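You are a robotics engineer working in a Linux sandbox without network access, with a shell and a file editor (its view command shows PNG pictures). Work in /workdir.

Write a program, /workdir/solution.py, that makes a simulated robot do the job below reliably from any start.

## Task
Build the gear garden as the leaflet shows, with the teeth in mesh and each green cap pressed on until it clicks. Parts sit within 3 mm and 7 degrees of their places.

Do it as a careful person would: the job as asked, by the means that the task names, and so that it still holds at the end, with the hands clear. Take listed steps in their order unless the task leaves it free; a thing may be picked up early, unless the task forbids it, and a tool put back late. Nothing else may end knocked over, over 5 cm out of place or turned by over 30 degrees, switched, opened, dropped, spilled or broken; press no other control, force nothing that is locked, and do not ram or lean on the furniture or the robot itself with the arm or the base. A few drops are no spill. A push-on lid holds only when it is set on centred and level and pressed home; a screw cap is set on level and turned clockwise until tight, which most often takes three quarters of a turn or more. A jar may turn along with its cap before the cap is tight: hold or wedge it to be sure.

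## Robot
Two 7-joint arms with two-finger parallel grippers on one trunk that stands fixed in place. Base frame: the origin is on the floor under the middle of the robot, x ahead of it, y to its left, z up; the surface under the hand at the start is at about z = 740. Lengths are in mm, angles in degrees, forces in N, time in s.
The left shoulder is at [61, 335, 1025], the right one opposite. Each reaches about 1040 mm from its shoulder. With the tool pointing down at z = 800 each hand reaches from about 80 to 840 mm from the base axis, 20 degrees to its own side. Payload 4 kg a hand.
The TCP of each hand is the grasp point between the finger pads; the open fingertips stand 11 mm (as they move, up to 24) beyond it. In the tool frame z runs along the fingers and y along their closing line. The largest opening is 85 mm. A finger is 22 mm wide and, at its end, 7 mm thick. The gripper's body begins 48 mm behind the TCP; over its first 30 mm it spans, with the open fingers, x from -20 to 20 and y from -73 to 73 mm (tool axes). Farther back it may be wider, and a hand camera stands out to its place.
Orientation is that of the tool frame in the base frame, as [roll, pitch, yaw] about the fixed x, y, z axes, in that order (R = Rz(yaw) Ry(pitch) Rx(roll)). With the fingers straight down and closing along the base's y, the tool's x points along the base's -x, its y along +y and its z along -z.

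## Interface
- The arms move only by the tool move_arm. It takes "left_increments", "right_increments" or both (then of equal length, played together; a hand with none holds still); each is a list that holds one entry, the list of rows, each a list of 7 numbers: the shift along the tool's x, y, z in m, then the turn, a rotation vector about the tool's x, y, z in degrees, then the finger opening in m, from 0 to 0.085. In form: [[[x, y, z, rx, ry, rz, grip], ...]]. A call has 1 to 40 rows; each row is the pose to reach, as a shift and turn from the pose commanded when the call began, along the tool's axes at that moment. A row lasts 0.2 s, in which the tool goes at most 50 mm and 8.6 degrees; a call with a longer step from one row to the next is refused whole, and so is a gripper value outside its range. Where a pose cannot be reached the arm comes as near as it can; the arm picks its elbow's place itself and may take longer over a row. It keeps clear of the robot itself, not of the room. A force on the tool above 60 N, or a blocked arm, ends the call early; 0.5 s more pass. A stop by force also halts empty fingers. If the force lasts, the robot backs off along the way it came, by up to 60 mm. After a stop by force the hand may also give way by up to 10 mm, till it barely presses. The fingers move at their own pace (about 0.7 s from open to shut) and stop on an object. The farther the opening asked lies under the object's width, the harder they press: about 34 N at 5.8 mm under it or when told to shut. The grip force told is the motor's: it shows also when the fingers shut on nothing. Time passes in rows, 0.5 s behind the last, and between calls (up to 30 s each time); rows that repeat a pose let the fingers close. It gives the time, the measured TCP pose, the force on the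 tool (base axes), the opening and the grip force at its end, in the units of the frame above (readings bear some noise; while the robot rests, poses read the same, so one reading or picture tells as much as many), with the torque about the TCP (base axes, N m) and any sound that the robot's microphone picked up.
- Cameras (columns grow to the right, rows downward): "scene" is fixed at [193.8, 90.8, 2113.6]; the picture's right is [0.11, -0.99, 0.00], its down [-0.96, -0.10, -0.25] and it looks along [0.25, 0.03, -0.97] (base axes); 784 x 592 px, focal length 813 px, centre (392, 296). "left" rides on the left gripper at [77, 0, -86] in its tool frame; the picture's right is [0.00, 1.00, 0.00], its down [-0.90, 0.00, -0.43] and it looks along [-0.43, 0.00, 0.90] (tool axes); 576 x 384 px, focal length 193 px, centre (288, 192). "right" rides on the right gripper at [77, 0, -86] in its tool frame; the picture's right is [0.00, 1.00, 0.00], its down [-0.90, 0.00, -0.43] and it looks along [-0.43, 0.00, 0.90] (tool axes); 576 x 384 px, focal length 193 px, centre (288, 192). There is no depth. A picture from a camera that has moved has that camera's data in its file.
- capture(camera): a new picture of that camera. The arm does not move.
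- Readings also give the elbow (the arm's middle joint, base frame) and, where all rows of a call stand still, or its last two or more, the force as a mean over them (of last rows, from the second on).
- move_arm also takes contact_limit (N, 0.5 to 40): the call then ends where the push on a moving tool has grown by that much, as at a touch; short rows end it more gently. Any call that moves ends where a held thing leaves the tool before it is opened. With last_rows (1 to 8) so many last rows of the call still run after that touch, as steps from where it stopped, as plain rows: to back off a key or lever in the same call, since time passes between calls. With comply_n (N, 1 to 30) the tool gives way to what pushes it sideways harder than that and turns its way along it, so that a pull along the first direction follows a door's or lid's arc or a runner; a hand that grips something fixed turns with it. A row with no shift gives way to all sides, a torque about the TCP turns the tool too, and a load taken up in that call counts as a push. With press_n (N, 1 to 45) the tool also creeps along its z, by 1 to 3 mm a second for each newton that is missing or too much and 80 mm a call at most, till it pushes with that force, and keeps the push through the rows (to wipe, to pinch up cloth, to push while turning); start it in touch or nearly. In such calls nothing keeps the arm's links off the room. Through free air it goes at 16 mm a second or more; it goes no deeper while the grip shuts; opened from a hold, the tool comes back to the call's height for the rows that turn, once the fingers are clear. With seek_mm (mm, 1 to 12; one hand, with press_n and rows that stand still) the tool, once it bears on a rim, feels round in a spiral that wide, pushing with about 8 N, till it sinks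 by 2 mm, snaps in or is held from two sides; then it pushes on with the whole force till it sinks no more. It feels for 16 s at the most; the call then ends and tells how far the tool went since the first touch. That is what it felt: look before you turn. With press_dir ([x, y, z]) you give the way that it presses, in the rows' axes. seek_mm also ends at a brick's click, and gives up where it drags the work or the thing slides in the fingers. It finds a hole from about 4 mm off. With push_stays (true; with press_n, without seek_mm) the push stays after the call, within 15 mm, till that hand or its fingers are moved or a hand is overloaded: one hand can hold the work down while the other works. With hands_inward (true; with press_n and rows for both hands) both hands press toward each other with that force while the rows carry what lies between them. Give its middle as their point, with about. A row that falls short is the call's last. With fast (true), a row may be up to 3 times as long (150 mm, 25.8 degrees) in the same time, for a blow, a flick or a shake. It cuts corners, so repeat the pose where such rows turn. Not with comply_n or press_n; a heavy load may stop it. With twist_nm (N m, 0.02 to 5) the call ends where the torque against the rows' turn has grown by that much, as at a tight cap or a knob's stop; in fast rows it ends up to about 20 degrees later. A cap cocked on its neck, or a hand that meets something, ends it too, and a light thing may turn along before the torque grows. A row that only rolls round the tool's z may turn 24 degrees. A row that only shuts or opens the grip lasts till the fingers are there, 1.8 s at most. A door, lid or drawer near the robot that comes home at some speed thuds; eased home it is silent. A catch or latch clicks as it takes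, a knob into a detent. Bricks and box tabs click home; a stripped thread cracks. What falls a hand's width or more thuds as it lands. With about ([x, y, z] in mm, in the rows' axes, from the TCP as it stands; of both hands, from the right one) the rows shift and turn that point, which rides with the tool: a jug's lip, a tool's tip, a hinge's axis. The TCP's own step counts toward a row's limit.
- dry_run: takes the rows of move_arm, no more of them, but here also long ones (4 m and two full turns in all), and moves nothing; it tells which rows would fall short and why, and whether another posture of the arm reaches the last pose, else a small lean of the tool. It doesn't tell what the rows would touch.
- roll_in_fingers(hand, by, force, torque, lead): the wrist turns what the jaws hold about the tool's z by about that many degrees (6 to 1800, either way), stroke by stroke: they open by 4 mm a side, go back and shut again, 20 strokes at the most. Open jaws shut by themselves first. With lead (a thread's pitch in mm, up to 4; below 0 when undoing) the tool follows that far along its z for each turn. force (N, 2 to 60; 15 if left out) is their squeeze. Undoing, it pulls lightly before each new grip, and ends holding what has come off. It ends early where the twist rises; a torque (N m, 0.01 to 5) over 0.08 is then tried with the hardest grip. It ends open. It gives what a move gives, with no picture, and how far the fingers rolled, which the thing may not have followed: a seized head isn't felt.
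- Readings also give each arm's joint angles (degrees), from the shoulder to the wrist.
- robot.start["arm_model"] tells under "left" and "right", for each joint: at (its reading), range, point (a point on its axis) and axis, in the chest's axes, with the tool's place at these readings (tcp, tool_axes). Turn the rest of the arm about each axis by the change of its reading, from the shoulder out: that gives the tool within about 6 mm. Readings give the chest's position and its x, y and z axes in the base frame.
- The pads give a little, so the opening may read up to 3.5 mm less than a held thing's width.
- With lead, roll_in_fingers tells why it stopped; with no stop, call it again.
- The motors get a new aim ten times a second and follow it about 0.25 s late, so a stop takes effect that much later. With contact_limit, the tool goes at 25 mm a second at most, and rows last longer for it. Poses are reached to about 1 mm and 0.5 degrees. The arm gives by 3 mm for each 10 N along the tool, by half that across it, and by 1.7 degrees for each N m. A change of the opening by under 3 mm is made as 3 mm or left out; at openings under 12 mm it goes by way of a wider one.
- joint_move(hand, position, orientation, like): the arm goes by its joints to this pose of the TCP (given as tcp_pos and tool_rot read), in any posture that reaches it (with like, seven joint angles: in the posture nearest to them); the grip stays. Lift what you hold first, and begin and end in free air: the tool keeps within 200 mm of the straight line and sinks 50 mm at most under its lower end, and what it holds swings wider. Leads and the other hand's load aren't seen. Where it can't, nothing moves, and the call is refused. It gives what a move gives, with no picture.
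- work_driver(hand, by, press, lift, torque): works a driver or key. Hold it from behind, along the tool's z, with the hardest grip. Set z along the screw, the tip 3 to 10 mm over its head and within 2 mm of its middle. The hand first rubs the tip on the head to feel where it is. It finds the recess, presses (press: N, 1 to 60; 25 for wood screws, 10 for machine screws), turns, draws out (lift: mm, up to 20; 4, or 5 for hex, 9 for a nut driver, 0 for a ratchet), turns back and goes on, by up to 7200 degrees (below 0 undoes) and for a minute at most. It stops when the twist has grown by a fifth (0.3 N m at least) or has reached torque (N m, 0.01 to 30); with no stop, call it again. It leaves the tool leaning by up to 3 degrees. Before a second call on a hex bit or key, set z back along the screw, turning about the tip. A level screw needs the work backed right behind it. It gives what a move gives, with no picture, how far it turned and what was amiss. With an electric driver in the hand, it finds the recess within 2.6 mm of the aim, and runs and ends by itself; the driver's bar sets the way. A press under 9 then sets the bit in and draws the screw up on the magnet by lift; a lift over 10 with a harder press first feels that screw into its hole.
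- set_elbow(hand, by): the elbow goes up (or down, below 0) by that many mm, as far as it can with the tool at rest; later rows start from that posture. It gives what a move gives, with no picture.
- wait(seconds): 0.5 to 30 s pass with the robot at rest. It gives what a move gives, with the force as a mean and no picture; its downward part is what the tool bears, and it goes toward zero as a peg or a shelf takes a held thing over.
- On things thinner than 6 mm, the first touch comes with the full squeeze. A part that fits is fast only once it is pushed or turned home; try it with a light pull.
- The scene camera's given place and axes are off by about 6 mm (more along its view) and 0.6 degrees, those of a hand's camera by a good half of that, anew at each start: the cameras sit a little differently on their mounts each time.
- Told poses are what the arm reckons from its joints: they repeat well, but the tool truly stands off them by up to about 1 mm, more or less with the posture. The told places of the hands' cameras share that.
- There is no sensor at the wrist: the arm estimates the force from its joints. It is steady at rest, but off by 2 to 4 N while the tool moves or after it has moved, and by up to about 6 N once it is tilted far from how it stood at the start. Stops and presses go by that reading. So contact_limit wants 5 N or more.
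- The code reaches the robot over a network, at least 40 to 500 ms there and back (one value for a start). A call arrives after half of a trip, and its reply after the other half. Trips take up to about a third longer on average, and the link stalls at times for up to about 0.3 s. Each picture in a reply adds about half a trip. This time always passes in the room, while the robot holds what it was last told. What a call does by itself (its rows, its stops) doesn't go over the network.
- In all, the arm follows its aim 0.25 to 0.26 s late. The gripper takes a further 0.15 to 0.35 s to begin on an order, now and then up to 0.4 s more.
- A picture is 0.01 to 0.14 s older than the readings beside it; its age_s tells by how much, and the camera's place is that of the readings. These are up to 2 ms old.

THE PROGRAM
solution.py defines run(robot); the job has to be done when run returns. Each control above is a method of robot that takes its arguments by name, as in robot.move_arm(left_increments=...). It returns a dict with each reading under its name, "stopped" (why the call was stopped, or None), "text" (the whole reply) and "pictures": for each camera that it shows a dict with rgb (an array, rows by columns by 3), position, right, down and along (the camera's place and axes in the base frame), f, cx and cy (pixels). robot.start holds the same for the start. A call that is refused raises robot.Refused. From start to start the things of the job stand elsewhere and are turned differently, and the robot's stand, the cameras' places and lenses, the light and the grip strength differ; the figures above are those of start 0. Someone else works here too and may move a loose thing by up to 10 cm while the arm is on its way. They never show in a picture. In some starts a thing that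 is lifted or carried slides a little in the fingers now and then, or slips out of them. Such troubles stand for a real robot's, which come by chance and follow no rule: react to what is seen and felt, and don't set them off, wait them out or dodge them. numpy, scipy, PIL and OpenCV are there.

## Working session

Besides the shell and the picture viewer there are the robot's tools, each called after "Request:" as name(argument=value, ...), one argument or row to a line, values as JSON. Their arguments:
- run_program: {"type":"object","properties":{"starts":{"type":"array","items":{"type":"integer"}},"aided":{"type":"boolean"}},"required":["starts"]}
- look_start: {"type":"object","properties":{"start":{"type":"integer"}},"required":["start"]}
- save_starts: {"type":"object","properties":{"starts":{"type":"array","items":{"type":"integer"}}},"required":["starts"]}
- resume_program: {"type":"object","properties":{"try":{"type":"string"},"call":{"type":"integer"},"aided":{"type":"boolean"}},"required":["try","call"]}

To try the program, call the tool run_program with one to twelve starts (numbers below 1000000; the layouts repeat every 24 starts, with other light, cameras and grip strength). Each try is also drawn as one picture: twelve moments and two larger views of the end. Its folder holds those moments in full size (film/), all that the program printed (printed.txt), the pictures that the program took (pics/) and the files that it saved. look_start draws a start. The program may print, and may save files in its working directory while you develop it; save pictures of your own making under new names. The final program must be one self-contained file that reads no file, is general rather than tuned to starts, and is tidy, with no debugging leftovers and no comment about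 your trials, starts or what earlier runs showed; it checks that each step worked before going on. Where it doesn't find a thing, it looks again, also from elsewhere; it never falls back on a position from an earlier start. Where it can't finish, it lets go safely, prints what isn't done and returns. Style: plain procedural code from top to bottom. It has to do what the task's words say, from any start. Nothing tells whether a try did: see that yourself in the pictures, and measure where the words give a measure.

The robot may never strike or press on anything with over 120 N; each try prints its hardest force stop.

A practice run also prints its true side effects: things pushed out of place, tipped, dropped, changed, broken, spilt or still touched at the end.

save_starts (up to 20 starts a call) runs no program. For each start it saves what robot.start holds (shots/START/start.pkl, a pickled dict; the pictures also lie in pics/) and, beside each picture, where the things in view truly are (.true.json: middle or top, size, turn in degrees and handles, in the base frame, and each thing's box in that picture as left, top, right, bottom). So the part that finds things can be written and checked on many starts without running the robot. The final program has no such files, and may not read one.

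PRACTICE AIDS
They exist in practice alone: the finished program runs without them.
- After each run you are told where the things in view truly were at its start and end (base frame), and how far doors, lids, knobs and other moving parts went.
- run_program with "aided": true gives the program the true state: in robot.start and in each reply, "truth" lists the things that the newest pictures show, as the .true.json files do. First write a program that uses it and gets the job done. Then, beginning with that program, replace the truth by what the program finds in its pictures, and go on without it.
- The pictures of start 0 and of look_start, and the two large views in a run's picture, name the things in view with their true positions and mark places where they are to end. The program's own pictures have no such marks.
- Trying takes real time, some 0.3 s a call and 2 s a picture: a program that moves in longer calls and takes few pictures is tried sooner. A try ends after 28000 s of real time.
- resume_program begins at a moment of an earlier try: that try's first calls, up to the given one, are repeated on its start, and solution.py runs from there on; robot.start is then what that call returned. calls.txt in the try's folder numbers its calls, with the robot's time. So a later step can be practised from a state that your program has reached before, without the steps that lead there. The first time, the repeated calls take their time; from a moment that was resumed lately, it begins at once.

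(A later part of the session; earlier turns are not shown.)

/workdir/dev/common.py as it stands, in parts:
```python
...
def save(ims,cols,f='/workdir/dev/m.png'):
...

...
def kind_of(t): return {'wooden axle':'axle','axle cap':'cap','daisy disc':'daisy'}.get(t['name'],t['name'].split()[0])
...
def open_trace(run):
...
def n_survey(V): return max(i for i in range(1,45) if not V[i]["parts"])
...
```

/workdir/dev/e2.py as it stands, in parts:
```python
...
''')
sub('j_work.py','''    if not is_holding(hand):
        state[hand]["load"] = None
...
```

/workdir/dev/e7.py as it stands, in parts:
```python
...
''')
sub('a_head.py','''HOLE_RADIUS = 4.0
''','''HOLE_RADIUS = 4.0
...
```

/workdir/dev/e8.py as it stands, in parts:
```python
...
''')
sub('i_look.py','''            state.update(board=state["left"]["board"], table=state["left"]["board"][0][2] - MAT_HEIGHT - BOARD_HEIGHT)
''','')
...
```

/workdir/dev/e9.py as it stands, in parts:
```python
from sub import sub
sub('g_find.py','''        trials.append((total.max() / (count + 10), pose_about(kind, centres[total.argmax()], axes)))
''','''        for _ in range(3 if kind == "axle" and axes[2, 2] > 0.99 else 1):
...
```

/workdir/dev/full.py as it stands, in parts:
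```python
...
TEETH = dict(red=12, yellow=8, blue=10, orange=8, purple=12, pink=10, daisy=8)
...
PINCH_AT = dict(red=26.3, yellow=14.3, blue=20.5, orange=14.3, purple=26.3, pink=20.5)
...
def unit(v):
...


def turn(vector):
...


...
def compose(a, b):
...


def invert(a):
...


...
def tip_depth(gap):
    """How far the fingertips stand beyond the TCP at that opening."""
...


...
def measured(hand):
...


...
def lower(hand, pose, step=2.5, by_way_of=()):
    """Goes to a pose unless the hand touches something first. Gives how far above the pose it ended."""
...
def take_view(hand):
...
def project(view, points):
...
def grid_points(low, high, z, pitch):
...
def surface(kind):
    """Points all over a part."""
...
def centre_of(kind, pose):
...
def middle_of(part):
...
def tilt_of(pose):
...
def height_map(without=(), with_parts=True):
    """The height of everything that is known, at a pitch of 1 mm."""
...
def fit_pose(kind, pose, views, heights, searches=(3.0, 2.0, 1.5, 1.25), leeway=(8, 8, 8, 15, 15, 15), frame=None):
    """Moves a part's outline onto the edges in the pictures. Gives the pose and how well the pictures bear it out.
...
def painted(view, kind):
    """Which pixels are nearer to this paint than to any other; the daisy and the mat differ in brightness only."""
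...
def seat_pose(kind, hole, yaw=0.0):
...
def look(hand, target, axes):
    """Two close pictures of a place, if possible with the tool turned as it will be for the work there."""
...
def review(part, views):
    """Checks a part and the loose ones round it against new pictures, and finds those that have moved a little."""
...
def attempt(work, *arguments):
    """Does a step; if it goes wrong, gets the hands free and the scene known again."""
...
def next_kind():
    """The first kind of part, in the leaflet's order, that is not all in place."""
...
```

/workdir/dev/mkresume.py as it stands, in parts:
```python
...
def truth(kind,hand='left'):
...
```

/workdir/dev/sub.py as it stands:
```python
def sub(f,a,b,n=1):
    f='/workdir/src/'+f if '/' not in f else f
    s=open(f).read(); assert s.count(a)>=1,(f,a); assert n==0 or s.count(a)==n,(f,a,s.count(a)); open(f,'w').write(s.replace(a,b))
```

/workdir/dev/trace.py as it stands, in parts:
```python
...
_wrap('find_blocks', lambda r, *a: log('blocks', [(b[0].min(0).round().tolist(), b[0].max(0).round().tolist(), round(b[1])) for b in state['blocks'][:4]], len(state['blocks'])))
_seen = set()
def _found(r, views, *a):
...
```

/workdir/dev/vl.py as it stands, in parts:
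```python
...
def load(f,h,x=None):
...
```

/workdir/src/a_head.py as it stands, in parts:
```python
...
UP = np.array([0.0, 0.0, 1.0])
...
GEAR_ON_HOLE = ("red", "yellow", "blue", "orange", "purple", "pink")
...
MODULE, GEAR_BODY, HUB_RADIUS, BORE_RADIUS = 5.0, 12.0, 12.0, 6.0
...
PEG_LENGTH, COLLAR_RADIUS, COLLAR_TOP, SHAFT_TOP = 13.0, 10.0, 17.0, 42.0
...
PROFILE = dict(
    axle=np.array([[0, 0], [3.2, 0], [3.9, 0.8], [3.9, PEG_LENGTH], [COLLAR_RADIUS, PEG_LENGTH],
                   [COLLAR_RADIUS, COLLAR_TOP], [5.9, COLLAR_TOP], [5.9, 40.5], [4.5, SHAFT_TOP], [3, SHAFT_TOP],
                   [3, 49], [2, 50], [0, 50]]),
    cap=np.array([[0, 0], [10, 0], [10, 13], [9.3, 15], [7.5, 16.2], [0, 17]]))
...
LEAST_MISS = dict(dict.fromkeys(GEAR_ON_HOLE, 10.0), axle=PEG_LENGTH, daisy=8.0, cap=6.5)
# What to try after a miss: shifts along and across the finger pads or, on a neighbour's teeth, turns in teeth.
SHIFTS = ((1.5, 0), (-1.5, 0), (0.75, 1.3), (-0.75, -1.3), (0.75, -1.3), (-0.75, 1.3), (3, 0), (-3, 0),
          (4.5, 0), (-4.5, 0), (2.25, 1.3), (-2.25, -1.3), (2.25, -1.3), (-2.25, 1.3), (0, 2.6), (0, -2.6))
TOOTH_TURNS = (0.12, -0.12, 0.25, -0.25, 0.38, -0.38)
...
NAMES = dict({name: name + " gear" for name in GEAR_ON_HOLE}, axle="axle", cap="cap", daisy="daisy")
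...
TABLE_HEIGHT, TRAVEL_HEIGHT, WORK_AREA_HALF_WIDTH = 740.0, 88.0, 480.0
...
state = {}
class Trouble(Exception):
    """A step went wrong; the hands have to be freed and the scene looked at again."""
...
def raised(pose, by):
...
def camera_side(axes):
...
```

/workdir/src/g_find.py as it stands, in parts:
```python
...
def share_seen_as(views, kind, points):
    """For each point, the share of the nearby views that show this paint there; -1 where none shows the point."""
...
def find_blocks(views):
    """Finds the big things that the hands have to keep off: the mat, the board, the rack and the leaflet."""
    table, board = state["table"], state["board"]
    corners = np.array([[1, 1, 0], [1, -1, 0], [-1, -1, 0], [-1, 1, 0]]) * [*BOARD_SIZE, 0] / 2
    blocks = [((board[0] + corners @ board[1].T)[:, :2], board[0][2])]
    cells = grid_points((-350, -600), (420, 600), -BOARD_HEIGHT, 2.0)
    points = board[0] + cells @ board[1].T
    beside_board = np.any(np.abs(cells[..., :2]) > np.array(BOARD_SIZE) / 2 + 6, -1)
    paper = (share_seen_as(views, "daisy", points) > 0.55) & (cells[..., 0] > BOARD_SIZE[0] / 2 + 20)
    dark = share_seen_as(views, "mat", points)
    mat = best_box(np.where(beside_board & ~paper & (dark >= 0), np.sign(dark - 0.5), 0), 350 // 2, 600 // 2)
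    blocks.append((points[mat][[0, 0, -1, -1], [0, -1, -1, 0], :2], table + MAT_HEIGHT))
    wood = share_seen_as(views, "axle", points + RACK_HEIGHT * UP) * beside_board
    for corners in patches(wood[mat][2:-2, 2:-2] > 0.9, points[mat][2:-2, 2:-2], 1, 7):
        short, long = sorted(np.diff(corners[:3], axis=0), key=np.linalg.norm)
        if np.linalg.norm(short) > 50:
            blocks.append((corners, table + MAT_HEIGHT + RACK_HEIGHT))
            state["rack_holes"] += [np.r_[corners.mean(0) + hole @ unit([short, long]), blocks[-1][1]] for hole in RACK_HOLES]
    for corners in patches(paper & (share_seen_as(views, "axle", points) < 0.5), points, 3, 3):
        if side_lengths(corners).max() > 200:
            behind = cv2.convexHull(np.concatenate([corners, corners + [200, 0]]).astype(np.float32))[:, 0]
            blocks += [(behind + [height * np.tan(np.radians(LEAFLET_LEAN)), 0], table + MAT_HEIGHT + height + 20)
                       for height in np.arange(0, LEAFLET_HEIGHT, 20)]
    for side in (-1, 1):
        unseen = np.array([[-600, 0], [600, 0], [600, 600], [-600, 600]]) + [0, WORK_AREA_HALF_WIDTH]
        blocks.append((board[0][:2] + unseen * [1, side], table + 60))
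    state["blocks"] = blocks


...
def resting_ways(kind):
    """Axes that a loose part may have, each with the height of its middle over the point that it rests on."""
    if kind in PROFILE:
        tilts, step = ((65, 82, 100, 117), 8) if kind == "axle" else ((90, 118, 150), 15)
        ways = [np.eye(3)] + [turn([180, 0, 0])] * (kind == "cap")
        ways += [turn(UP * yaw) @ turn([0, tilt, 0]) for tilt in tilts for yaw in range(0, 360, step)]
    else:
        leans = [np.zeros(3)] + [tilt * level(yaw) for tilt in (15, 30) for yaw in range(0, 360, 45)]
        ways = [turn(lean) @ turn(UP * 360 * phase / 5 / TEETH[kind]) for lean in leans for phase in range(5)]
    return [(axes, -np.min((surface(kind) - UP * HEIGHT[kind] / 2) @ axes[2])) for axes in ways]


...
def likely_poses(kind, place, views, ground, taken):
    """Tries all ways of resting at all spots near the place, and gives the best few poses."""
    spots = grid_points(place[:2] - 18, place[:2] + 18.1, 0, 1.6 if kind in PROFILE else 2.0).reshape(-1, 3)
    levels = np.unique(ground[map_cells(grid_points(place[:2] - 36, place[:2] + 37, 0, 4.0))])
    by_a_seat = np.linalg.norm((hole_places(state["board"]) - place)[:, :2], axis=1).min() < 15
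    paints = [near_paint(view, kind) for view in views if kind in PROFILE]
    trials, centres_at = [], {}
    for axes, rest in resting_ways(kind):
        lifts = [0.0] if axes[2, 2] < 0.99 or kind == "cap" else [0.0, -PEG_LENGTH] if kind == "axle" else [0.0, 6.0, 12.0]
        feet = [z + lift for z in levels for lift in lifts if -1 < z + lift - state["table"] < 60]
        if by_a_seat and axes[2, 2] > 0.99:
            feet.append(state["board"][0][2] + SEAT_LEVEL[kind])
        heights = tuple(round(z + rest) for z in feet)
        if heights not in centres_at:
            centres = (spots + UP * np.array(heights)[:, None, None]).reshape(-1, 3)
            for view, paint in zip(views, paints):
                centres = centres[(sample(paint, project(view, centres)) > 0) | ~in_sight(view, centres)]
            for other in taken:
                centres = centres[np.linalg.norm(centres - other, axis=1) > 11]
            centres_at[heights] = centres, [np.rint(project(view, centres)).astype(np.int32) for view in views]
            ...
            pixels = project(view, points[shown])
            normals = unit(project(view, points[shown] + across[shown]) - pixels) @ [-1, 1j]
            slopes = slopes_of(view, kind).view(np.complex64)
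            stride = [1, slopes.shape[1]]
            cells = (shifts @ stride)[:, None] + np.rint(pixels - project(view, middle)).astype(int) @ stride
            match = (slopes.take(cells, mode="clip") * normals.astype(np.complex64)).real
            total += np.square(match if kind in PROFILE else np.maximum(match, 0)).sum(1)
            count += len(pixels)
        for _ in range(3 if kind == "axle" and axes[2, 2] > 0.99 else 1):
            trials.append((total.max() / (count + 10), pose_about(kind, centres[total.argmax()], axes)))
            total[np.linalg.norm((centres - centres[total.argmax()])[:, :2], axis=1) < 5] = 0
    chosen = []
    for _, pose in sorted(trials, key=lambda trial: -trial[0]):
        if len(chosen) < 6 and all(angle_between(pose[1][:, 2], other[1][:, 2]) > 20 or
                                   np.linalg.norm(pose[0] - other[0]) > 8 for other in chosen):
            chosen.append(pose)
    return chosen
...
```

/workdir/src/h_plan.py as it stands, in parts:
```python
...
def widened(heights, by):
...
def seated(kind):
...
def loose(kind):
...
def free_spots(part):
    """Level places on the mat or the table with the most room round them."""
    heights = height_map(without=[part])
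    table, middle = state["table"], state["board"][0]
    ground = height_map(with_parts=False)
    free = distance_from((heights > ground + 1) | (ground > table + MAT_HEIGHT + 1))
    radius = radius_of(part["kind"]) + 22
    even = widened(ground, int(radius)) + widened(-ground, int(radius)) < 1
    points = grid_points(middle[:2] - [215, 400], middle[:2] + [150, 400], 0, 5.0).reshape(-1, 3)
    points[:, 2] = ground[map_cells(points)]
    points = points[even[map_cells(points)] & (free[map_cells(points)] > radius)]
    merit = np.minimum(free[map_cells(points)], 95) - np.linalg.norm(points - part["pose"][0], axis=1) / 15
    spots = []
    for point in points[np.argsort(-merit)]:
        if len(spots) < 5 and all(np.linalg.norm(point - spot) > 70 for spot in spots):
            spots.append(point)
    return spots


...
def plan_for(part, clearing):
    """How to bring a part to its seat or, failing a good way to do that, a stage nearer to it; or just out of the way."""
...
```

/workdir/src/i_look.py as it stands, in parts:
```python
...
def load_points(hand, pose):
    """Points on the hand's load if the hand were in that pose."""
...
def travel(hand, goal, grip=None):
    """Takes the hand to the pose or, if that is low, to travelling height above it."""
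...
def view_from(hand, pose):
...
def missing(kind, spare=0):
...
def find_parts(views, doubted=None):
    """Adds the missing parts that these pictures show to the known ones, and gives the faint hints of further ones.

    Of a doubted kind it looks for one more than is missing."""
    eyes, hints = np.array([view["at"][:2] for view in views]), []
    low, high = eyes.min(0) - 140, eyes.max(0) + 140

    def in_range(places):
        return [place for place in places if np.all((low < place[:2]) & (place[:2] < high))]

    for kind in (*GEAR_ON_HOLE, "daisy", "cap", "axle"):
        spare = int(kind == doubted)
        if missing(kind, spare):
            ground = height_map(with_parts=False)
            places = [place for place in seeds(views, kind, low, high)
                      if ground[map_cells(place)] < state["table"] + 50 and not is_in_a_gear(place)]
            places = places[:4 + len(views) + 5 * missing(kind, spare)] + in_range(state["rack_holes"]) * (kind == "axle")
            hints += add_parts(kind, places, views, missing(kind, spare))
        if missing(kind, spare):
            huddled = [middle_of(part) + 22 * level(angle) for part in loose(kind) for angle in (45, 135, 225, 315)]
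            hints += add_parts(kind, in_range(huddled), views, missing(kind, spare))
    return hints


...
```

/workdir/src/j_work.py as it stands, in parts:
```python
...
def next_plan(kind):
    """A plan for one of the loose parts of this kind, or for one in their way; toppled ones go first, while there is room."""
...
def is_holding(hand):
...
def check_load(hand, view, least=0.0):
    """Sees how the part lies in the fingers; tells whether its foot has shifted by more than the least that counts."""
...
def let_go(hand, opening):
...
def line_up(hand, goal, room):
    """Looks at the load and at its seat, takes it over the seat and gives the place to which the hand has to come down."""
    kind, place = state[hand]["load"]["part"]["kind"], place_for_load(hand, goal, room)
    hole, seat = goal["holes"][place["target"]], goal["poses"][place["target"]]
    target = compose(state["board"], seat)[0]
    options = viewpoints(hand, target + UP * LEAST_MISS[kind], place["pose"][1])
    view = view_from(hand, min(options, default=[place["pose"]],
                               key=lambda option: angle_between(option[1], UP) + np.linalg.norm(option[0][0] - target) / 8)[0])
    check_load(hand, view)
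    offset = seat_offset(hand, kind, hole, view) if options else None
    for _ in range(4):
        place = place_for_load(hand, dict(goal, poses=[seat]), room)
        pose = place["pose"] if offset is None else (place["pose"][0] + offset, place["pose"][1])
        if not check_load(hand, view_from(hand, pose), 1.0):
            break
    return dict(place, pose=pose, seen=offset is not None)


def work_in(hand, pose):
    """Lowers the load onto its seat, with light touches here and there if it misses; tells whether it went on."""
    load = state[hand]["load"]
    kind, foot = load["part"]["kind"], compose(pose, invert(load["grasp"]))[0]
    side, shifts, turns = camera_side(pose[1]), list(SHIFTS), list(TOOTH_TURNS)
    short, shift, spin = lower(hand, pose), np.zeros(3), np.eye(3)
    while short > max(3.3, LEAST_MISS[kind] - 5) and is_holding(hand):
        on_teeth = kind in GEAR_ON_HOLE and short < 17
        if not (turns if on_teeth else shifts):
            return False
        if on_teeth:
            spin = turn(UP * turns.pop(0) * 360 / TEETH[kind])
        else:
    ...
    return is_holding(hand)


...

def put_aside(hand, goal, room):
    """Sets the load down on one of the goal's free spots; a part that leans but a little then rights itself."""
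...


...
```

View /workdir/dev/m.png

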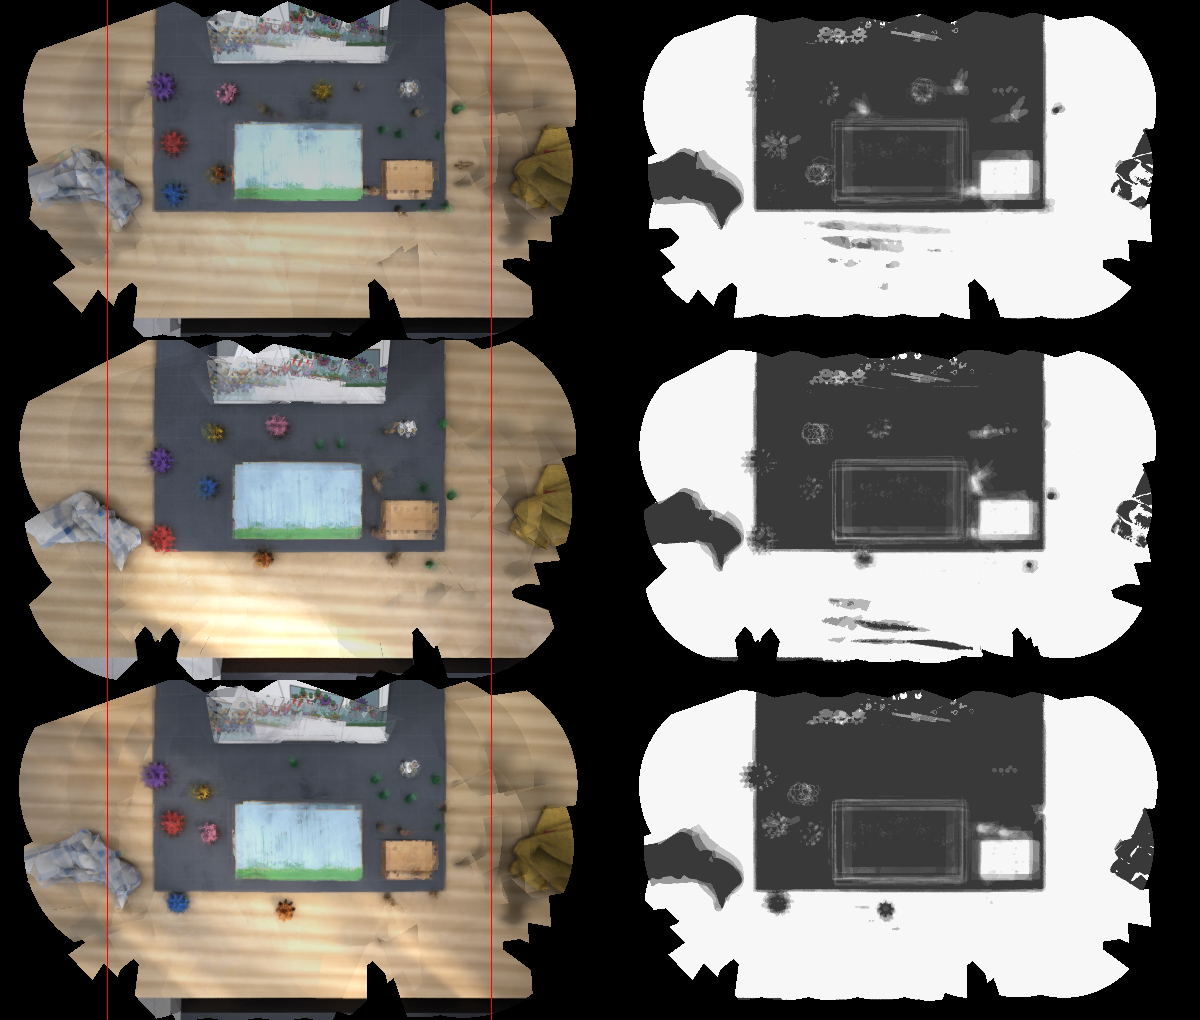

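```bash
cd /workdir/dev && cat > t88.py <<'E'
from common import *
import collections
# in-hand fits of gears: best support for each pivot
def table(view,load):
    axes=view['tool'][1]; kind=load['kind']
    expected=compose(view['tool'],invert(load['grasp'])); middle=centre_of(kind,expected)
    aside=np.cross(axes[:,1],unit(middle-view['at'])); pinch=view['tool'][0]+(tip_depth(load['width'])-5)*axes[:,2]
    out={}
    for pivot in (0,-8,8,-16,16):
        fits=[]
        for across in range(-6,7,3):
            slid=compose((pinch+across*aside,turn(pivot*axes[:,1])),(expected[0]-pinch,expected[1]))
            fits.append(fit_pose(kind,slid,[view],None,(2.,1.5,1.25),(1.5,1.5,1.5,.5,3,4),axes))
        p,s=max(fits,key=lambda f:f[1]); out[pivot]=(round(s,2),round(tilt_of(p)))
    return out
for run in sys.argv[1:]:
    V=open_trace(run)
    for n,v in enumerate(V):
        if v and v['by']=='check_load' and v['load']['kind'] in PINCH_AT:
            T=[t for t in v['truth'] if kind_of(t)==v['load']['kind']]; o=table(v,v['load']); b=max(o,key=lambda k:o[k][0])
            if T and T[0]['tilt']>1 or o[b][1]>2 and o[b][0]>o[0][0]+.005: print(run,n,v['load']['kind'],T and T[0]['tilt'],o,flush=True)
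E
timeout 550 python t88.py 034_start120 034_start125 034_start128 032_start108 034_start127 034_start121
```

```text
034_start120 104 yellow 0 {0: (0.37, 0), -8: (0.35, 8), 8: (0.32, 9), -16: (0.4, 16), 16: (0.25, 16)}
034_start120 117 orange 0 {0: (0.25, 0), -8: (0.25, 8), 8: (0.21, 8), -16: (0.32, 16), 16: (0.19, 16)}
034_start120 134 pink 5 {0: (0.36, 4), -8: (0.23, 8), 8: (0.31, 10), -16: (0.22, 16), 16: (0.23, 16)}
034_start120 136 pink 7 {0: (0.23, 0), -8: (0.16, 8), 8: (0.32, 9), -16: (0.13, 16), 16: (0.2, 15)}
034_start120 137 pink 7 {0: (0.19, 0), -8: (0.15, 8), 8: (0.3, 10), -16: (0.12, 16), 16: (0.23, 15)}
034_start125 93 blue 2 {0: (0.5, 1), -8: (0.45, 7), 8: (0.39, 6), -16: (0.24, 16), 16: (0.18, 14)}
032_start108 114 orange 2 {0: (0.44, 1), -8: (0.43, 7), 8: (0.23, 7), -16: (0.31, 16), 16: (0.11, 18)}
032_start108 122 purple 2 {0: (0.5, 1), -8: (0.38, 5), 8: (0.36, 4), -16: (0.16, 16), 16: (0.12, 12)}
032_start108 129 pink 0 {0: (0.22, 0), -8: (0.19, 9), 8: (0.1, 9), -16: (0.23, 16), 16: (0.07, 16)}
032_start108 130 pink 38 {0: (0.07, 0), -8: (0.07, 9), 8: (0.08, 8), -16: (0.06, 16), 16: (0.08, 16)}
032_start108 131 pink 38 {0: (0.07, 0), -8: (0.08, 8), 8: (0.08, 9), -16: (0.07, 16), 16: (0.09, 17)}
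032_start108 148 pink 3 {0: (0.43, 1), -8: (0.29, 5), 8: (0.31, 6), -16: (0.19, 16), 16: (0.17, 15)}
034_start127 114 orange 0 {0: (0.35, 0), -8: (0.28, 7), 8: (0.3, 6), -16: (0.38, 16), 16: (0.22, 15)}
034_start121 118 blue 2 {0: (0.44, 1), -8: (0.34, 8), 8: (0.35, 6), -16: (0.23, 16), 16: (0.2, 14)}
034_start121 124 yellow 0 {0: (0.4, 0), -8: (0.36, 8), 8: (0.31, 7), -16: (0.44, 16), 16: (0.23, 15)}
034_start121 139 orange 2 {0: (0.35, 1), -8: (0.26, 8), 8: (0.28, 7), -16: (0.33, 16), 16: (0.2, 16)}
```

```bash
cd /workdir/dev && rm -f m.png && cat > t89.py <<'E'
from common import *
V=open_trace('035_start125'); V=[v for v in V[1:] if v['hand']=='left']
def mask(v,kind,load):
    pose=compose(v['tool'],invert(load['grasp'])); px=project(v,pose[0]+surface(kind)[::11]@pose[1].T)
    near=cv2.fillConvexPoly(np.zeros(v['rgb'].shape[:2],np.uint8),cv2.convexHull(px.astype(np.int32)),1)
    return painted(v,kind)&(near>0)
L=V[1]['load']; a=mask(V[0],'pink',L)
for v in V[1:]:
    b=mask(v,'pink',L); print([t['tilt'] for t in v['truth'] if kind_of(t)=='pink'],'%.2f'%((a&b).sum()/(a|b).sum()),end='; ')
ims=[V[i]['rgb'][100:384,138:438] for i in (0,9,11,13,15)]+[mask(V[i],'pink',L)[100:384,138:438]*255 for i in (0,9,11,13,15)]
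save(ims,5)
print()
# the same measure between the two line-up pictures of every gear
for run in ('034_start120','034_start128','034_start127','034_start121','034_start123','034_start129'):
    V=open_trace(run); o=[]
    for n in range(2,len(V)):
        v,w=V[n-1],V[n]
        if v['by']==w['by']=='check_load' and v['load']['kind']==w['load']['kind'] and v['load']['kind'] in TEETH:
            k=v['load']['kind']; a,b=mask(v,k,w['load']),mask(w,k,w['load']); o.append('%s %.2f'%(k,(a&b).sum()/max((a|b).sum(),1)))
    print(run,o)
E
timeout 550 python t89.py
```

```text
[1] 0.70; [1] 0.70; [1] 0.70; [1] 0.71; [1] 0.71; [1] 0.71; [4] 0.74; [7] 0.78; [11] 0.82; [18] 0.75; [21] 0.69; [32] 0.56; [40] 0.38; [47] 0.26; [51] 0.17; 
034_start120 ['blue 0.96', 'yellow 0.91', 'red 0.96', 'orange 0.93', 'purple 0.94', 'pink 0.88', 'pink 0.78', 'pink 0.91', 'pink 0.90', 'daisy 0.77']
034_start128 ['blue 0.97', 'yellow 0.93', 'red 0.95', 'orange 0.94', 'purple 0.96', 'pink 0.94', 'daisy 0.69']
034_start127 ['blue 0.97', 'yellow 0.91', 'red 0.96', 'orange 0.96', 'purple 0.97', 'pink 0.92', 'daisy 0.93']
034_start121 ['blue 0.96', 'yellow 0.93', 'red 0.96', 'orange 0.94', 'purple 0.94', 'pink 0.92', 'daisy 0.74']
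034_start123 ['blue 0.98', 'yellow 0.94', 'red 0.96', 'orange 0.94', 'purple 0.97', 'pink 0.92', 'daisy 0.82']
034_start129 ['blue 0.95', 'yellow 0.92', 'red 0.95', 'orange 0.91', 'purple 0.96', 'pink 0.93', 'daisy 0.86']
```

View /workdir/dev/m.png

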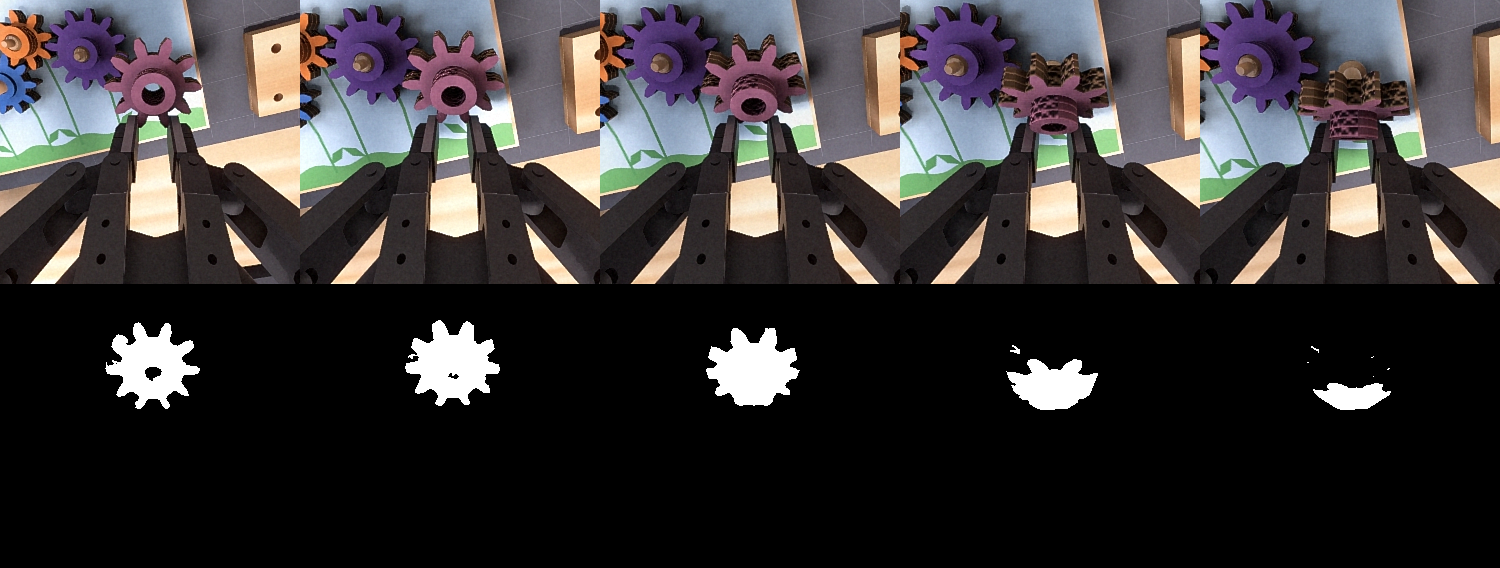

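```bash
cd /workdir/dev && cp -r ../src ../src_034 && cat > e12.py <<'E'
from sub import sub
# the table beyond the work area
sub('g_find.py','''    for side in (-1, 1):
        unseen = np.array([[-600, 0], [600, 0], [600, 600], [-600, 600]]) + [0, WORK_AREA_HALF_WIDTH]
        blocks.append((board[0][:2] + unseen * [1, side], table + 60))
    state["blocks"] = blocks
''','''    state["blocks"] = blocks + [block for side in (-1, 1) for block in blocks_beyond(views, side)]


def blocks_beyond(views, side):
    """Blocks over all that lies beyond the work area on one side and is not seen to be bare table."""
    points = state["board"][0] * [1, 1, 0] + grid_points(
        (-600, WORK_AREA_HALF_WIDTH), (600, WORK_AREA_HALF_WIDTH + 600), state["table"], 3.0) * [1, side, 1]
    for strip in np.split(points, 40):
        start = np.argmin(np.mean(share_seen_as(views, "axle", strip) > 0.7, 0) > 0.85) + 4
        yield strip[[0, 0, -1, -1], [start, -1, -1, start], :2] + [[0, 0], [0, 0], [3, 0], [3, 0]], state["table"] + 60
''')
sub('h_plan.py','grid_points(middle[:2] - [215, 400], middle[:2] + [150, 400], 0, 5.0)','grid_points(middle[:2] - [215, 350], middle[:2] + [150, 350], 0, 5.0)')
# gears that hang on an axle
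sub('g_find.py','for tilt in (15, 30) for yaw in range(0, 360, 45)]','for tilt in (15, 30, 45, 60) for yaw in range(0, 360, 45 if tilt < 40 else 24)]')
sub('g_find.py','''        lifts = [0.0] if axes[2, 2] < 0.99 or kind == "cap" else [0.0, -PEG_LENGTH] if kind == "axle" else [0.0, 6.0, 12.0]
        feet = [z + lift for z in levels for lift in lifts if -1 < z + lift - state["table"] < 60]
        if by_a_seat and axes[2, 2] > 0.99:
''','''        upright = axes[2, 2] > 0.99
        if kind in PROFILE:
            lifts = [0.0] + [-PEG_LENGTH] * (upright and kind == "axle")
        else:
            lifts = np.arange(0.0, 31 if by_a_seat else 13 if upright else 1, 6.0)
        feet = [z + lift for z in levels for lift in lifts if -1 < z + lift - state["table"] < 62]
        if by_a_seat and upright:
''')
sub('g_find.py','if kind == "axle" and axes[2, 2] > 0.99 else 1','if kind == "axle" and upright else 1')
sub('i_look.py','''            places = places[:4 + len(views) + 5 * missing(kind, spare)] + in_range(state["rack_holes"]) * (kind == "axle")
''','''            perches = state["rack_holes"] if kind == "axle" else [middle_of(axle) for axle in seated("axle") if kind in TEETH]
            places = places[:4 + len(views) + 5 * missing(kind, spare)] + in_range(perches)
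''')
# watching a gear as it goes on
sub('j_work.py','''        if not check_load(hand, view_from(hand, pose), 1.0):
            break
    return dict(place, pose=pose, seen=offset is not None)
''','''        travel(hand, pose)
        if kind in GEAR_ON_HOLE:
            lower(hand, raised(pose, GEAR_OVER_TIP), 5.0)
        view = take_view(hand)
        if not check_load(hand, view, 1.0):
            break
    return dict(place, pose=pose, seen=offset is not None, view=view)
''')
s=open('/workdir/src/j_work.py').read()
a=s.index('def work_in('); b=s.index('def put_aside(')
s=s[:a]+'''def lower_anew(hand, pose, short):
    """Lifts a load that has stopped that far short of its seat, and lowers it to another pose; gives how short it stops."""
    clear = max(short, LEAST_MISS[state[hand]["load"]["part"]["kind"]]) + 3
    return lower(hand, pose, 2.0, [raised(state[hand]["aim"], clear - short), raised(pose, clear)])


def work_in(hand, pose):
    """Lowers the load onto its seat, with light touches here and there if it misses; tells whether it went on."""
    enough = max(3.3, LEAST_MISS[state[hand]["load"]["part"]["kind"]] - 5)
    short = lower(hand, pose)
    for shift in SHIFTS:
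        if short > enough and is_holding(hand):
            short = lower_anew(hand, (pose[0] + turn(UP * camera_side(pose[1])) @ [*shift, 0], pose[1]), short)
    return short <= enough and is_holding(hand)


def has_tipped(hand, before):
    """Whether the gear in the fingers shows its paint quite differently from how it did in an earlier picture."""
    kind, view = state[hand]["load"]["part"]["kind"], take_view(hand)
    hull = cv2.convexHull(project(view, load_points(hand, view["tool"])).astype(np.int32))
    near = cv2.fillConvexPoly(np.zeros(view["rgb"].shape[:2], np.uint8), hull, 1) > 0
    then, now = painted(before, kind)[near], painted(view, kind)[near]
    return np.sum(then & now) < 0.5 * np.sum(then | now)


def mesh_in(hand, pose, view):
    """Lowers a gear onto its axle, turning it a little if it lands on its neighbour's teeth; tells whether it went on.

    A gear that misses the shaft tips up in the fingers under less force than a touch."""
    load = state[hand]["load"]
    foot, short = compose(pose, invert(load["grasp"]))[0], lower(hand, pose)
    for teeth in TOOTH_TURNS:
        if 5 < short < GEAR_BODY + 5 and is_holding(hand):
            spin = turn(UP * teeth * 360 / TEETH[load["part"]["kind"]])
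            short = lower_anew(hand, (foot + spin @ (pose[0] - foot), spin @ pose[1]), short)
    return short <= 5 and is_holding(hand) and not has_tipped(hand, view)


def put_on_seat(hand, goal, room):
    """Sets the load on one of the goal's seats and lets go.

    A second go is only made if the seat is still to be seen, and never with a gear, which is better taken afresh."""
    kind, place = state[hand]["load"]["part"]["kind"], line_up(hand, goal, room)
    if kind in GEAR_ON_HOLE:
        is_on = mesh_in(hand, raised(place["pose"], 0.3), place["view"])
    elif not (is_on := work_in(hand, raised(place["pose"], 0.3))):
        place = line_up(hand, goal, room)
        is_on = place["seen"] and work_in(hand, raised(place["pose"], 0.3))
    if not is_on:
        raise Trouble("the %s would not go on its seat" % NAMES[kind])
    let_go(hand, place["opening"])


'''+s[b:]
open('/workdir/src/j_work.py','w').write(s)
sub('a_head.py','''# What to try after a miss''','''# How far over its seat a gear is last looked at, just clear of the axle's tip.
GEAR_OVER_TIP = 36.0
# What to try after a miss''')
E
python e12.py; cat > t90.py <<'E'
from common import *
V=open_trace('034_start125')
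for views,n in (([V[132],V[133]],133),(V[148:153],152),(V[153:177],176)):
    state['parts']=[dict(p) for p in V[140]['parts']]
    t0=time.time(); h=find_parts(views)
    print(n,'%.0fs'%(time.time()-t0),[(middle_of(p),tilt_of(p['pose']),p['support']) for p in loose('pink')],h)
state['parts']=[dict(p) for p in V[140]['parts']]; find_parts([V[132],V[133]])
g=height_map(with_parts=False); state['tall']=widened(g*(g>state['table']+TRAVEL_HEIGHT),20)
p=next_plan('pink'); print(p and (p['cost'],p['hand'],p['pick']['pose'][0],p['pick']['pose'][1][:,2],p['goal']['holes']))
V=open_trace('034_start124'); n=n_survey(V); find_blocks(V[1:n+1]); print([ (round(b[0][0][0]),round(b[0][0][1])) for b in state['blocks'][-80:]])
for views in (V[54:78],V[80:104]):
    state['parts']=[dict(p) for p in V[77]['parts']]; h=find_parts(views); print([(middle_of(p),p['support']) for p in state['parts'][len(V[77]['parts']):]],h)
g=height_map(with_parts=False); state['tall']=widened(g*(g>state['table']+TRAVEL_HEIGHT),20)
p=plan_for(state['parts'][-1],False); print(p and (p['cost'],p['hand'],p['pick']['pose'][0],p['pick']['pose'][1][:,2],p['goal']['holes']))
E
timeout 550 python t90.py
```

```text
133 2s [(array([579.98,  62.47, 811.43]), 50.65940629628686, 0.5616486972601786)] []
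152 4s [(array([580.04,  62.54, 811.44]), 50.36044005215888, 0.3665690893729325)] []
176 7s [(array([579.44,  62.39, 812.19]), 52.15738334514176, 0.39326034172889734)] []
(np.float64(5.75715878526297), 'right', array([589.66,  60.29, 849.27]), array([ 0.64, -0.11, -0.76]), [5])
[(-5, -326), (25, -326), (55, -326), (85, -326), (115, -326), (145, -326), (175, -326), (205, -329), (235, -389), (265, -407), (295, -365), (325, -356), (355, -419), (385, -419), (415, -476), (445, -452), (475, -401), (505, -377), (535, -386), (565, -386), (595, -428), (625, -440), (655, -455), (685, -485), (715, -488), (745, -488), (775, -479), (805, -467), (835, -452), (865, -428), (895, -395), (925, -341), (955, -326), (985, -326), (1015, -326), (1045, -326), (1075, -326), (1105, -326), (1135, -326), (1165, -326), (-5, 658), (25, 658), (55, 658), (85, 658), (115, 658), (145, 658), (175, 658), (205, 658), (235, 658), (265, 682), (295, 748), (325, 739), (355, 751), (385, 730), (415, 745), (445, 658), (475, 658), (505, 658), (535, 658), (565, 658), (595, 658), (625, 796), (655, 808), (685, 817), (715, 820), (745, 817), (775, 808), (805, 796), (835, 778), (865, 754), (895, 691), (925, 658), (955, 658), (985, 658), (1015, 658), (1045, 658), (1075, 658), (1105, 658), (1135, 658), (1165, 658)]Traceback (most recent call last):
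  File "/workdir/dev/t90.py", line 12, in <module>
    state['parts']=[dict(p) for p in V[77]['parts']]; h=find_parts(views); print([(middle_of(p),p['support']) for p in state['parts'][len(V[77]['parts']):]],h)
                                                        ~~~~~~~~~~^^^^^^^
  File "/workdir/dev/full.py", line 1642, in find_parts
    hints += add_parts(kind, places, views, missing(kind, spare))
             ~~~~~~~~~^^^^^^^^^^^^^^^^^^^^^^^^^^^^^^^^^^^^^^^^^^^
  File "/workdir/dev/full.py", line 1612, in add_parts
    for support, pose in sorted((part_near(kind, place, views, ground, heights, taken) for place in places),
                         ~~~~~~^^^^^^^^^^^^^^^^^^^^^^^^^^^^^^^^^^^^^^^^^^^^^^^^^^^^^^^^^^^^^^^^^^^^^^^^^^^^^
                                key=lambda fit: -fit[0]):
                                ^^^^^^^^^^^^^^^^^^^^^^^^
  File "/workdir/dev/full.py", line 1612, in <genexpr>
    for support, pose in sorted((part_near(kind, place, views, ground, heights, taken) for place in places),
                                 ~~~~~~~~~^^^^^^^^^^^^^^^^^^^^^^^^^^^^^^^^^^^^^^^^^^^^
  File "/workdir/dev/full.py", line 1101, in part_near
    fits = [refine(kind, pose, views, heights) for pose in likely_poses(kind, place, views[:3], ground, taken)] if views else []
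                                                           ~~~~~~~~~~~~^^^^^^^^^^^^^^^^^^^^^^^^^^^^^^^^^^^^^^^
  File "/workdir/dev/full.py", line 952, in likely_poses
    lifts = [0.0] + [-PEG_LENGTH] * (upright and kind == "axle")
                    ~~~~~~~~~~~~~~^~~~~~~~~~~~~~~~~~~~~~~~~~~~~~
TypeError: can't multiply sequence by non-int of type 'numpy.bool'
```

```bash
cd /workdir/dev && cat > e13.py <<'E'
from sub import sub
sub('g_find.py','''        upright = axes[2, 2] > 0.99
''','''        upright = bool(axes[2, 2] > 0.99)
''')
E
python e13.py; timeout 550 python t90.py | cut -c1-400; cat > x2.py <<'E'
def experiment():
    h='left'
    for p in loose('pink'): p['pose']=compose(state['board'],seat_pose('pink',5))
    review(loose('pink')[0],look(h,middle_of(loose('pink')[0]),state[h]['aim'][1]))
    for _ in range(4):
        if next_kind()=='pink': attempt(bring,'pink')
    print(next_kind())
E
python mkresume.py 034_start125 132 x2.py
```

```text
133 3s [(array([579.98,  62.47, 811.43]), 50.65940629628686, 0.5616486972601786)] []
152 4s [(array([580.04,  62.54, 811.44]), 50.36044005215888, 0.3665690893729325)] []
176 7s [(array([579.44,  62.39, 812.19]), 52.15738334514176, 0.39326034172889734)] []
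(np.float64(5.75715878526297), 'right', array([589.66,  60.29, 849.27]), array([ 0.64, -0.11, -0.76]), [5])
[(-5, -326), (25, -326), (55, -326), (85, -326), (115, -326), (145, -326), (175, -326), (205, -329), (235, -389), (265, -407), (295, -365), (325, -356), (355, -419), (385, -419), (415, -476), (445, -452), (475, -401), (505, -377), (535, -386), (565, -386), (595, -428), (625, -440), (655, -455), (685, -485), (715, -488), (745, -488), (775, -479), (805, -467), (835, -452), (865, -428), (895, -395), 
[(array([ 528.29, -301.07,  749.32]), 0.46760243000594265)] []
[(array([ 528.06, -301.45,  749.15]), 0.46885128435697165)] []
(np.float64(8.489164175927373), 'right', array([ 523.84, -279.96,  765.87]), array([ 0.15, -0.75, -0.64]), [0, 1, 2, 3, 4, 5])
```

Request:
resume_program(
  try="034_start125",
  call=613,
  aided=true,
)

```text
start 125: the program ran to its end; ended at 688 s after 12 calls; force stops 0; side effects: none; picture: runs/036_start125/film.png
truly, at the start (base frame, mm): wooden axle middle [471.0, -65.0, 774.0], turned -32.0 degrees; red gear middle [547.0, 505.0, 770.0], turned -117.0 degrees; wooden axle middle [523.0, -97.0, 781.0], turned -90.0 degrees; yellow gear middle [716.0, 409.0, 761.0], turned 164.0 degrees; wooden axle middle [670.0, -256.0, 748.0], turned 9.0 degrees; blue gear middle [414.0, 394.0, 748.0], turned -101.0 degrees; wooden axle middle [457.0, -159.0, 765.0], turned 86.0 degrees; orange gear middle [457.0, 272.0, 758.0], turned -21.0 degrees; wooden axle middle [448.0, -6.0, 765.0], turned 70.0 degrees; purple gear middle [730.0, 538.0, 759.0], turned -156.0 degrees; wooden axle middle [741.0, 45.0, 774.0], turned 102.0 degrees; pink gear middle [765.0, 316.0, 761.0], turned -42.0 degrees; daisy disc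 middle [763.0, -95.0, 765.0], turned -90.0 degrees; axle cap middle [628.0, -74.0, 757.0], turned -1.0 degrees; axle cap middle [746.0, -170.0, 757.0], turned 61.0 degrees; axle cap middle [651.0, -153.0, 757.0], turned 21.0 degrees
truly, at the end (base frame, mm): wooden axle middle [585.0, 268.0, 783.0], turned -30.0 degrees; red gear middle [585.0, 268.0, 796.0], turned -108.0 degrees; wooden axle middle [638.0, 158.0, 783.0], turned -96.0 degrees; yellow gear middle [624.0, 236.0, 787.0], turned 38.0 degrees; wooden axle middle [590.0, 61.0, 783.0], turned 45.0 degrees; blue gear middle [608.0, 193.0, 783.0], turned 112.0 degrees; wooden axle middle [624.0, 236.0, 783.0], turned 85.0 degrees; orange gear middle [638.0, 157.0, 787.0], turned 41.0 degrees; wooden axle middle [616.0, 111.0, 783.0], turned 28.0 degrees; purple gear middle [616.0, 111.0, 787.0], turned 125.0 degrees; wooden axle middle [608.0, 192.0, 783.0], turned 150.0 degrees; pink gear middle [590.0, 61.0, 787.0], turned -64.0 degrees; daisy disc middle [763.0, -95.0, 765.0], turned -90.0 degrees; axle cap middle [628.0, -74.0, 757.0], turned -1.0 degrees; axle cap middle [746.0, -170.0, 757.0], turned 61.0 degrees; axle cap middle [651.0, -153.0, 757.0], turned 21.0 degrees
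daisy
```

```bash
cd /workdir && cut -c1-220 runs/036_start125/log.txt | head -60
```

```text
  688    9    refit #4 True 0.59 pink [589.7  61.1 787.1] t0 h8 err [-0.3  0.1  0.1] t0 yaw -0.3
  688    9   found 0.68 red [585.2 268.4 787.4] t0 h-108 err [0.2 0.4 0.4] t0 yaw 0.2
  688    9   found 0.70 yellow [623.7 235.9 787.5] t0 h-97 err [-0.3 -0.1  0.5] t0 yaw 0.2
  688    9   found 0.64 blue [608.1 192.6 783.4] t0 h-140 err [ 0.1 -0.4  0.4] t0 yaw 0.4
  688    9   found 0.72 orange [638.  157.4 787.2] t0 h86 err [-0.   0.4  0.2] t0 yaw -0.3
  688    9   found 0.65 purple [616.4 110.3 787.2] t0 h-53 err [ 0.4 -0.7  0.2] t0 yaw 1.5
  688    9   found 0.59 pink [589.7  61.1 787.1] t0 h8 err [-0.3  0.1  0.1] t0 yaw -0.3
  688    9   found 0.84 daisy [763.5 -95.1 766.4] t0 h0 err [ 0.5 -0.1  1.4] t0 yaw 0.1
  688    9   found 0.78 cap [628.5 -73.9 758.5] t0 h158 err [0.5 0.1 1.5] t0
  688    9   found 0.77 cap [ 746.4 -170.2  759.1] t0 h115 err [ 0.4 -0.2  2.1] t0
  688    9   found 0.77 cap [ 651.4 -152.9  759. ] t0 h158 err [0.4 0.1 2. ] t0
  688    9   found 0.87 cap [772.4 -39.2 758.3] t0 h164
  688    9   found 0.69 cap [704.4 -86.2 759. ] t0 h-65
  688    9   found 0.72 cap [ 472.7 -211.6  751.7] t90 h-86
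  688    9   found 0.74 axle [608.4 192.4 784.4] t0 h0 err [0.4 0.4 1.4] t0
  688    9   found 0.69 axle [585.2 268.5 784.4] t0 h0 err [0.2 0.5 1.4] t0
  688    9   found 0.78 axle [624.2 235.6 784.4] t0 h0 err [ 0.2 -0.4  1.4] t0
  688    9   found 0.72 axle [616.5 111.  784.4] t0 h0 err [0.5 0.  1.4] t0
  688    9   found 0.74 axle [590.3  61.7 784.4] t0 h0 err [0.3 0.7 1.4] t0
  688    9   found 0.78 axle [638.  157.2 784.4] t0 h0 err [-0.  -0.8  1.4] t0
  688    9 find_parts 2 views, to #4 missing {}
  688    9 end
```

```bash
cd /workdir/dev && cat > x4.py <<'E'
def experiment():
    h='left'; l=state[h]['load']; top=measured(h); before=take_view(h)
    foot=compose(top,invert(l['grasp'])); drop=foot[0][2]-(state['board'][0][2]+4)
    for short in (32,26,22,18,13,10,5,2):
        r=lower(h,raised(top,short-drop),2.5 if short>30 else 1.0)
    print(truth('pink'),'tipped',has_tipped(h,before))
    let_go(h,31.)
    print(truth('pink'))
    review(l['part'],look(h,middle_of(l['part']),state[h]['aim'][1]))
    for _ in range(4):
        if next_kind()=='pink': attempt(bring,'pink')
    print(next_kind(),truth('pink'))
E
python mkresume.py 034_start125 131 x4.py; sed -i 's/^_seen = set()/_seen = set()\n_wrap("has_tipped", lambda r, *a: r and log("   TIPPED"))/' trace.py
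```

```text
(no output)
```

Request:
resume_program(
  try="034_start125",
  call=606,
  aided=true,
)

```text
start 125: the program ran to its end; ended at 688 s after 26 calls; force stops 0; side effects: none; picture: runs/037_start125/film.png
truly, at the start (base frame, mm): wooden axle middle [471.0, -65.0, 774.0], turned -32.0 degrees; red gear middle [547.0, 505.0, 770.0], turned -117.0 degrees; wooden axle middle [523.0, -97.0, 781.0], turned -90.0 degrees; yellow gear middle [716.0, 409.0, 761.0], turned 164.0 degrees; wooden axle middle [670.0, -256.0, 748.0], turned 9.0 degrees; blue gear middle [414.0, 394.0, 748.0], turned -101.0 degrees; wooden axle middle [457.0, -159.0, 765.0], turned 86.0 degrees; orange gear middle [457.0, 272.0, 758.0], turned -21.0 degrees; wooden axle middle [448.0, -6.0, 765.0], turned 70.0 degrees; purple gear middle [730.0, 538.0, 759.0], turned -156.0 degrees; wooden axle middle [741.0, 45.0, 774.0], turned 102.0 degrees; pink gear middle [765.0, 316.0, 761.0], turned -42.0 degrees; daisy disc middle [763.0, -95.0, 765.0], turned -90.0 degrees; axle cap middle [628.0, -74.0, 757.0], turned -1.0 degrees; axle cap middle [746.0, -170.0, 757.0], turned 61.0 degrees; axle cap middle [651.0, -153.0, 757.0], turned 21.0 degrees
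truly, at the end (base frame, mm): wooden axle middle [585.0, 268.0, 783.0], turned -30.0 degrees; red gear middle [585.0, 268.0, 796.0], turned -108.0 degrees; wooden axle middle [638.0, 158.0, 783.0], turned -96.0 degrees; yellow gear middle [624.0, 236.0, 787.0], turned 38.0 degrees; wooden axle middle [590.0, 62.0, 783.0], turned 44.0 degrees; blue gear middle [608.0, 193.0, 783.0], turned 112.0 degrees; wooden axle middle [624.0, 236.0, 783.0], turned 85.0 degrees; orange gear middle [638.0, 157.0, 787.0], turned 41.0 degrees; wooden axle middle [616.0, 111.0, 783.0], turned 28.0 degrees; purple gear middle [616.0, 110.0, 787.0], turned 126.0 degrees; wooden axle middle [608.0, 192.0, 783.0], turned 150.0 degrees; pink gear middle [590.0, 61.0, 787.0], turned -69.0 degrees; daisy disc middle [763.0, -95.0, 765.0], turned -90.0 degrees; axle cap middle [628.0, -74.0, 757.0], turned -1.0 degrees; axle cap middle [746.0, -170.0, 757.0], turned 61.0 degrees; axle cap middle [651.0, -153.0, 757.0], turned 21.0 degrees
[([590.0, 61.0, 789.0], 0, -69.0)] tipped False
[([590.0, 61.0, 787.0], 0, -69.0)]
daisy [([590.0, 61.0, 787.0], 0, -69.0)]
```

```bash
cd /workdir && cut -c1-220 runs/037_start125/log.txt | grep -v "  found" | head -60
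```

```text
  668    8    lower short -0.4 xy [-0.1 -0.2] F [-0.7 -0.8  2.5]
  670   12    lower short -0.5 xy [ 0.1 -0.5] F [-2.6 -0.8  2.1]
  672   15    lower short 0.2 xy [ 0.6 -0.4] F [-3.  -0.8  0.6]
  674   19    lower short -0.3 xy [ 0.7 -0.6] F [-0.7 -1.5  2.2]
  676   22    lower short -0.4 xy [ 0.5 -0.2] F [-0.6 -2.7  1.1]
  677   25    lower short 0.1 xy [ 0.9 -0.3] F [-1.3 -3.5  1.3]
  679   29    lower short -0.3 xy [ 0.7 -0.4] F [-0.1 -2.3  3.2]
  680   32    lower short -0.6 xy [ 0.5 -0.2] F [-0.7 -1.8  2.8]
  688   45    refit #8 True 0.60 pink [590.3  61.2 787.4] t0 h3 err [0.3 0.2 0.4] t0 yaw 0.4
  688   45 find_parts 2 views, to #8 missing {}
  688   45 end
```

```bash
cd /workdir/dev && sed -i "s/top=measured(h); before=take_view(h)/top=measured(h); before=take_view(h); top=(top[0]+[3.5,-1,0],top[1])/" x4.py && python mkresume.py 034_start125 131 x4.py
```

```text
(no output)
```

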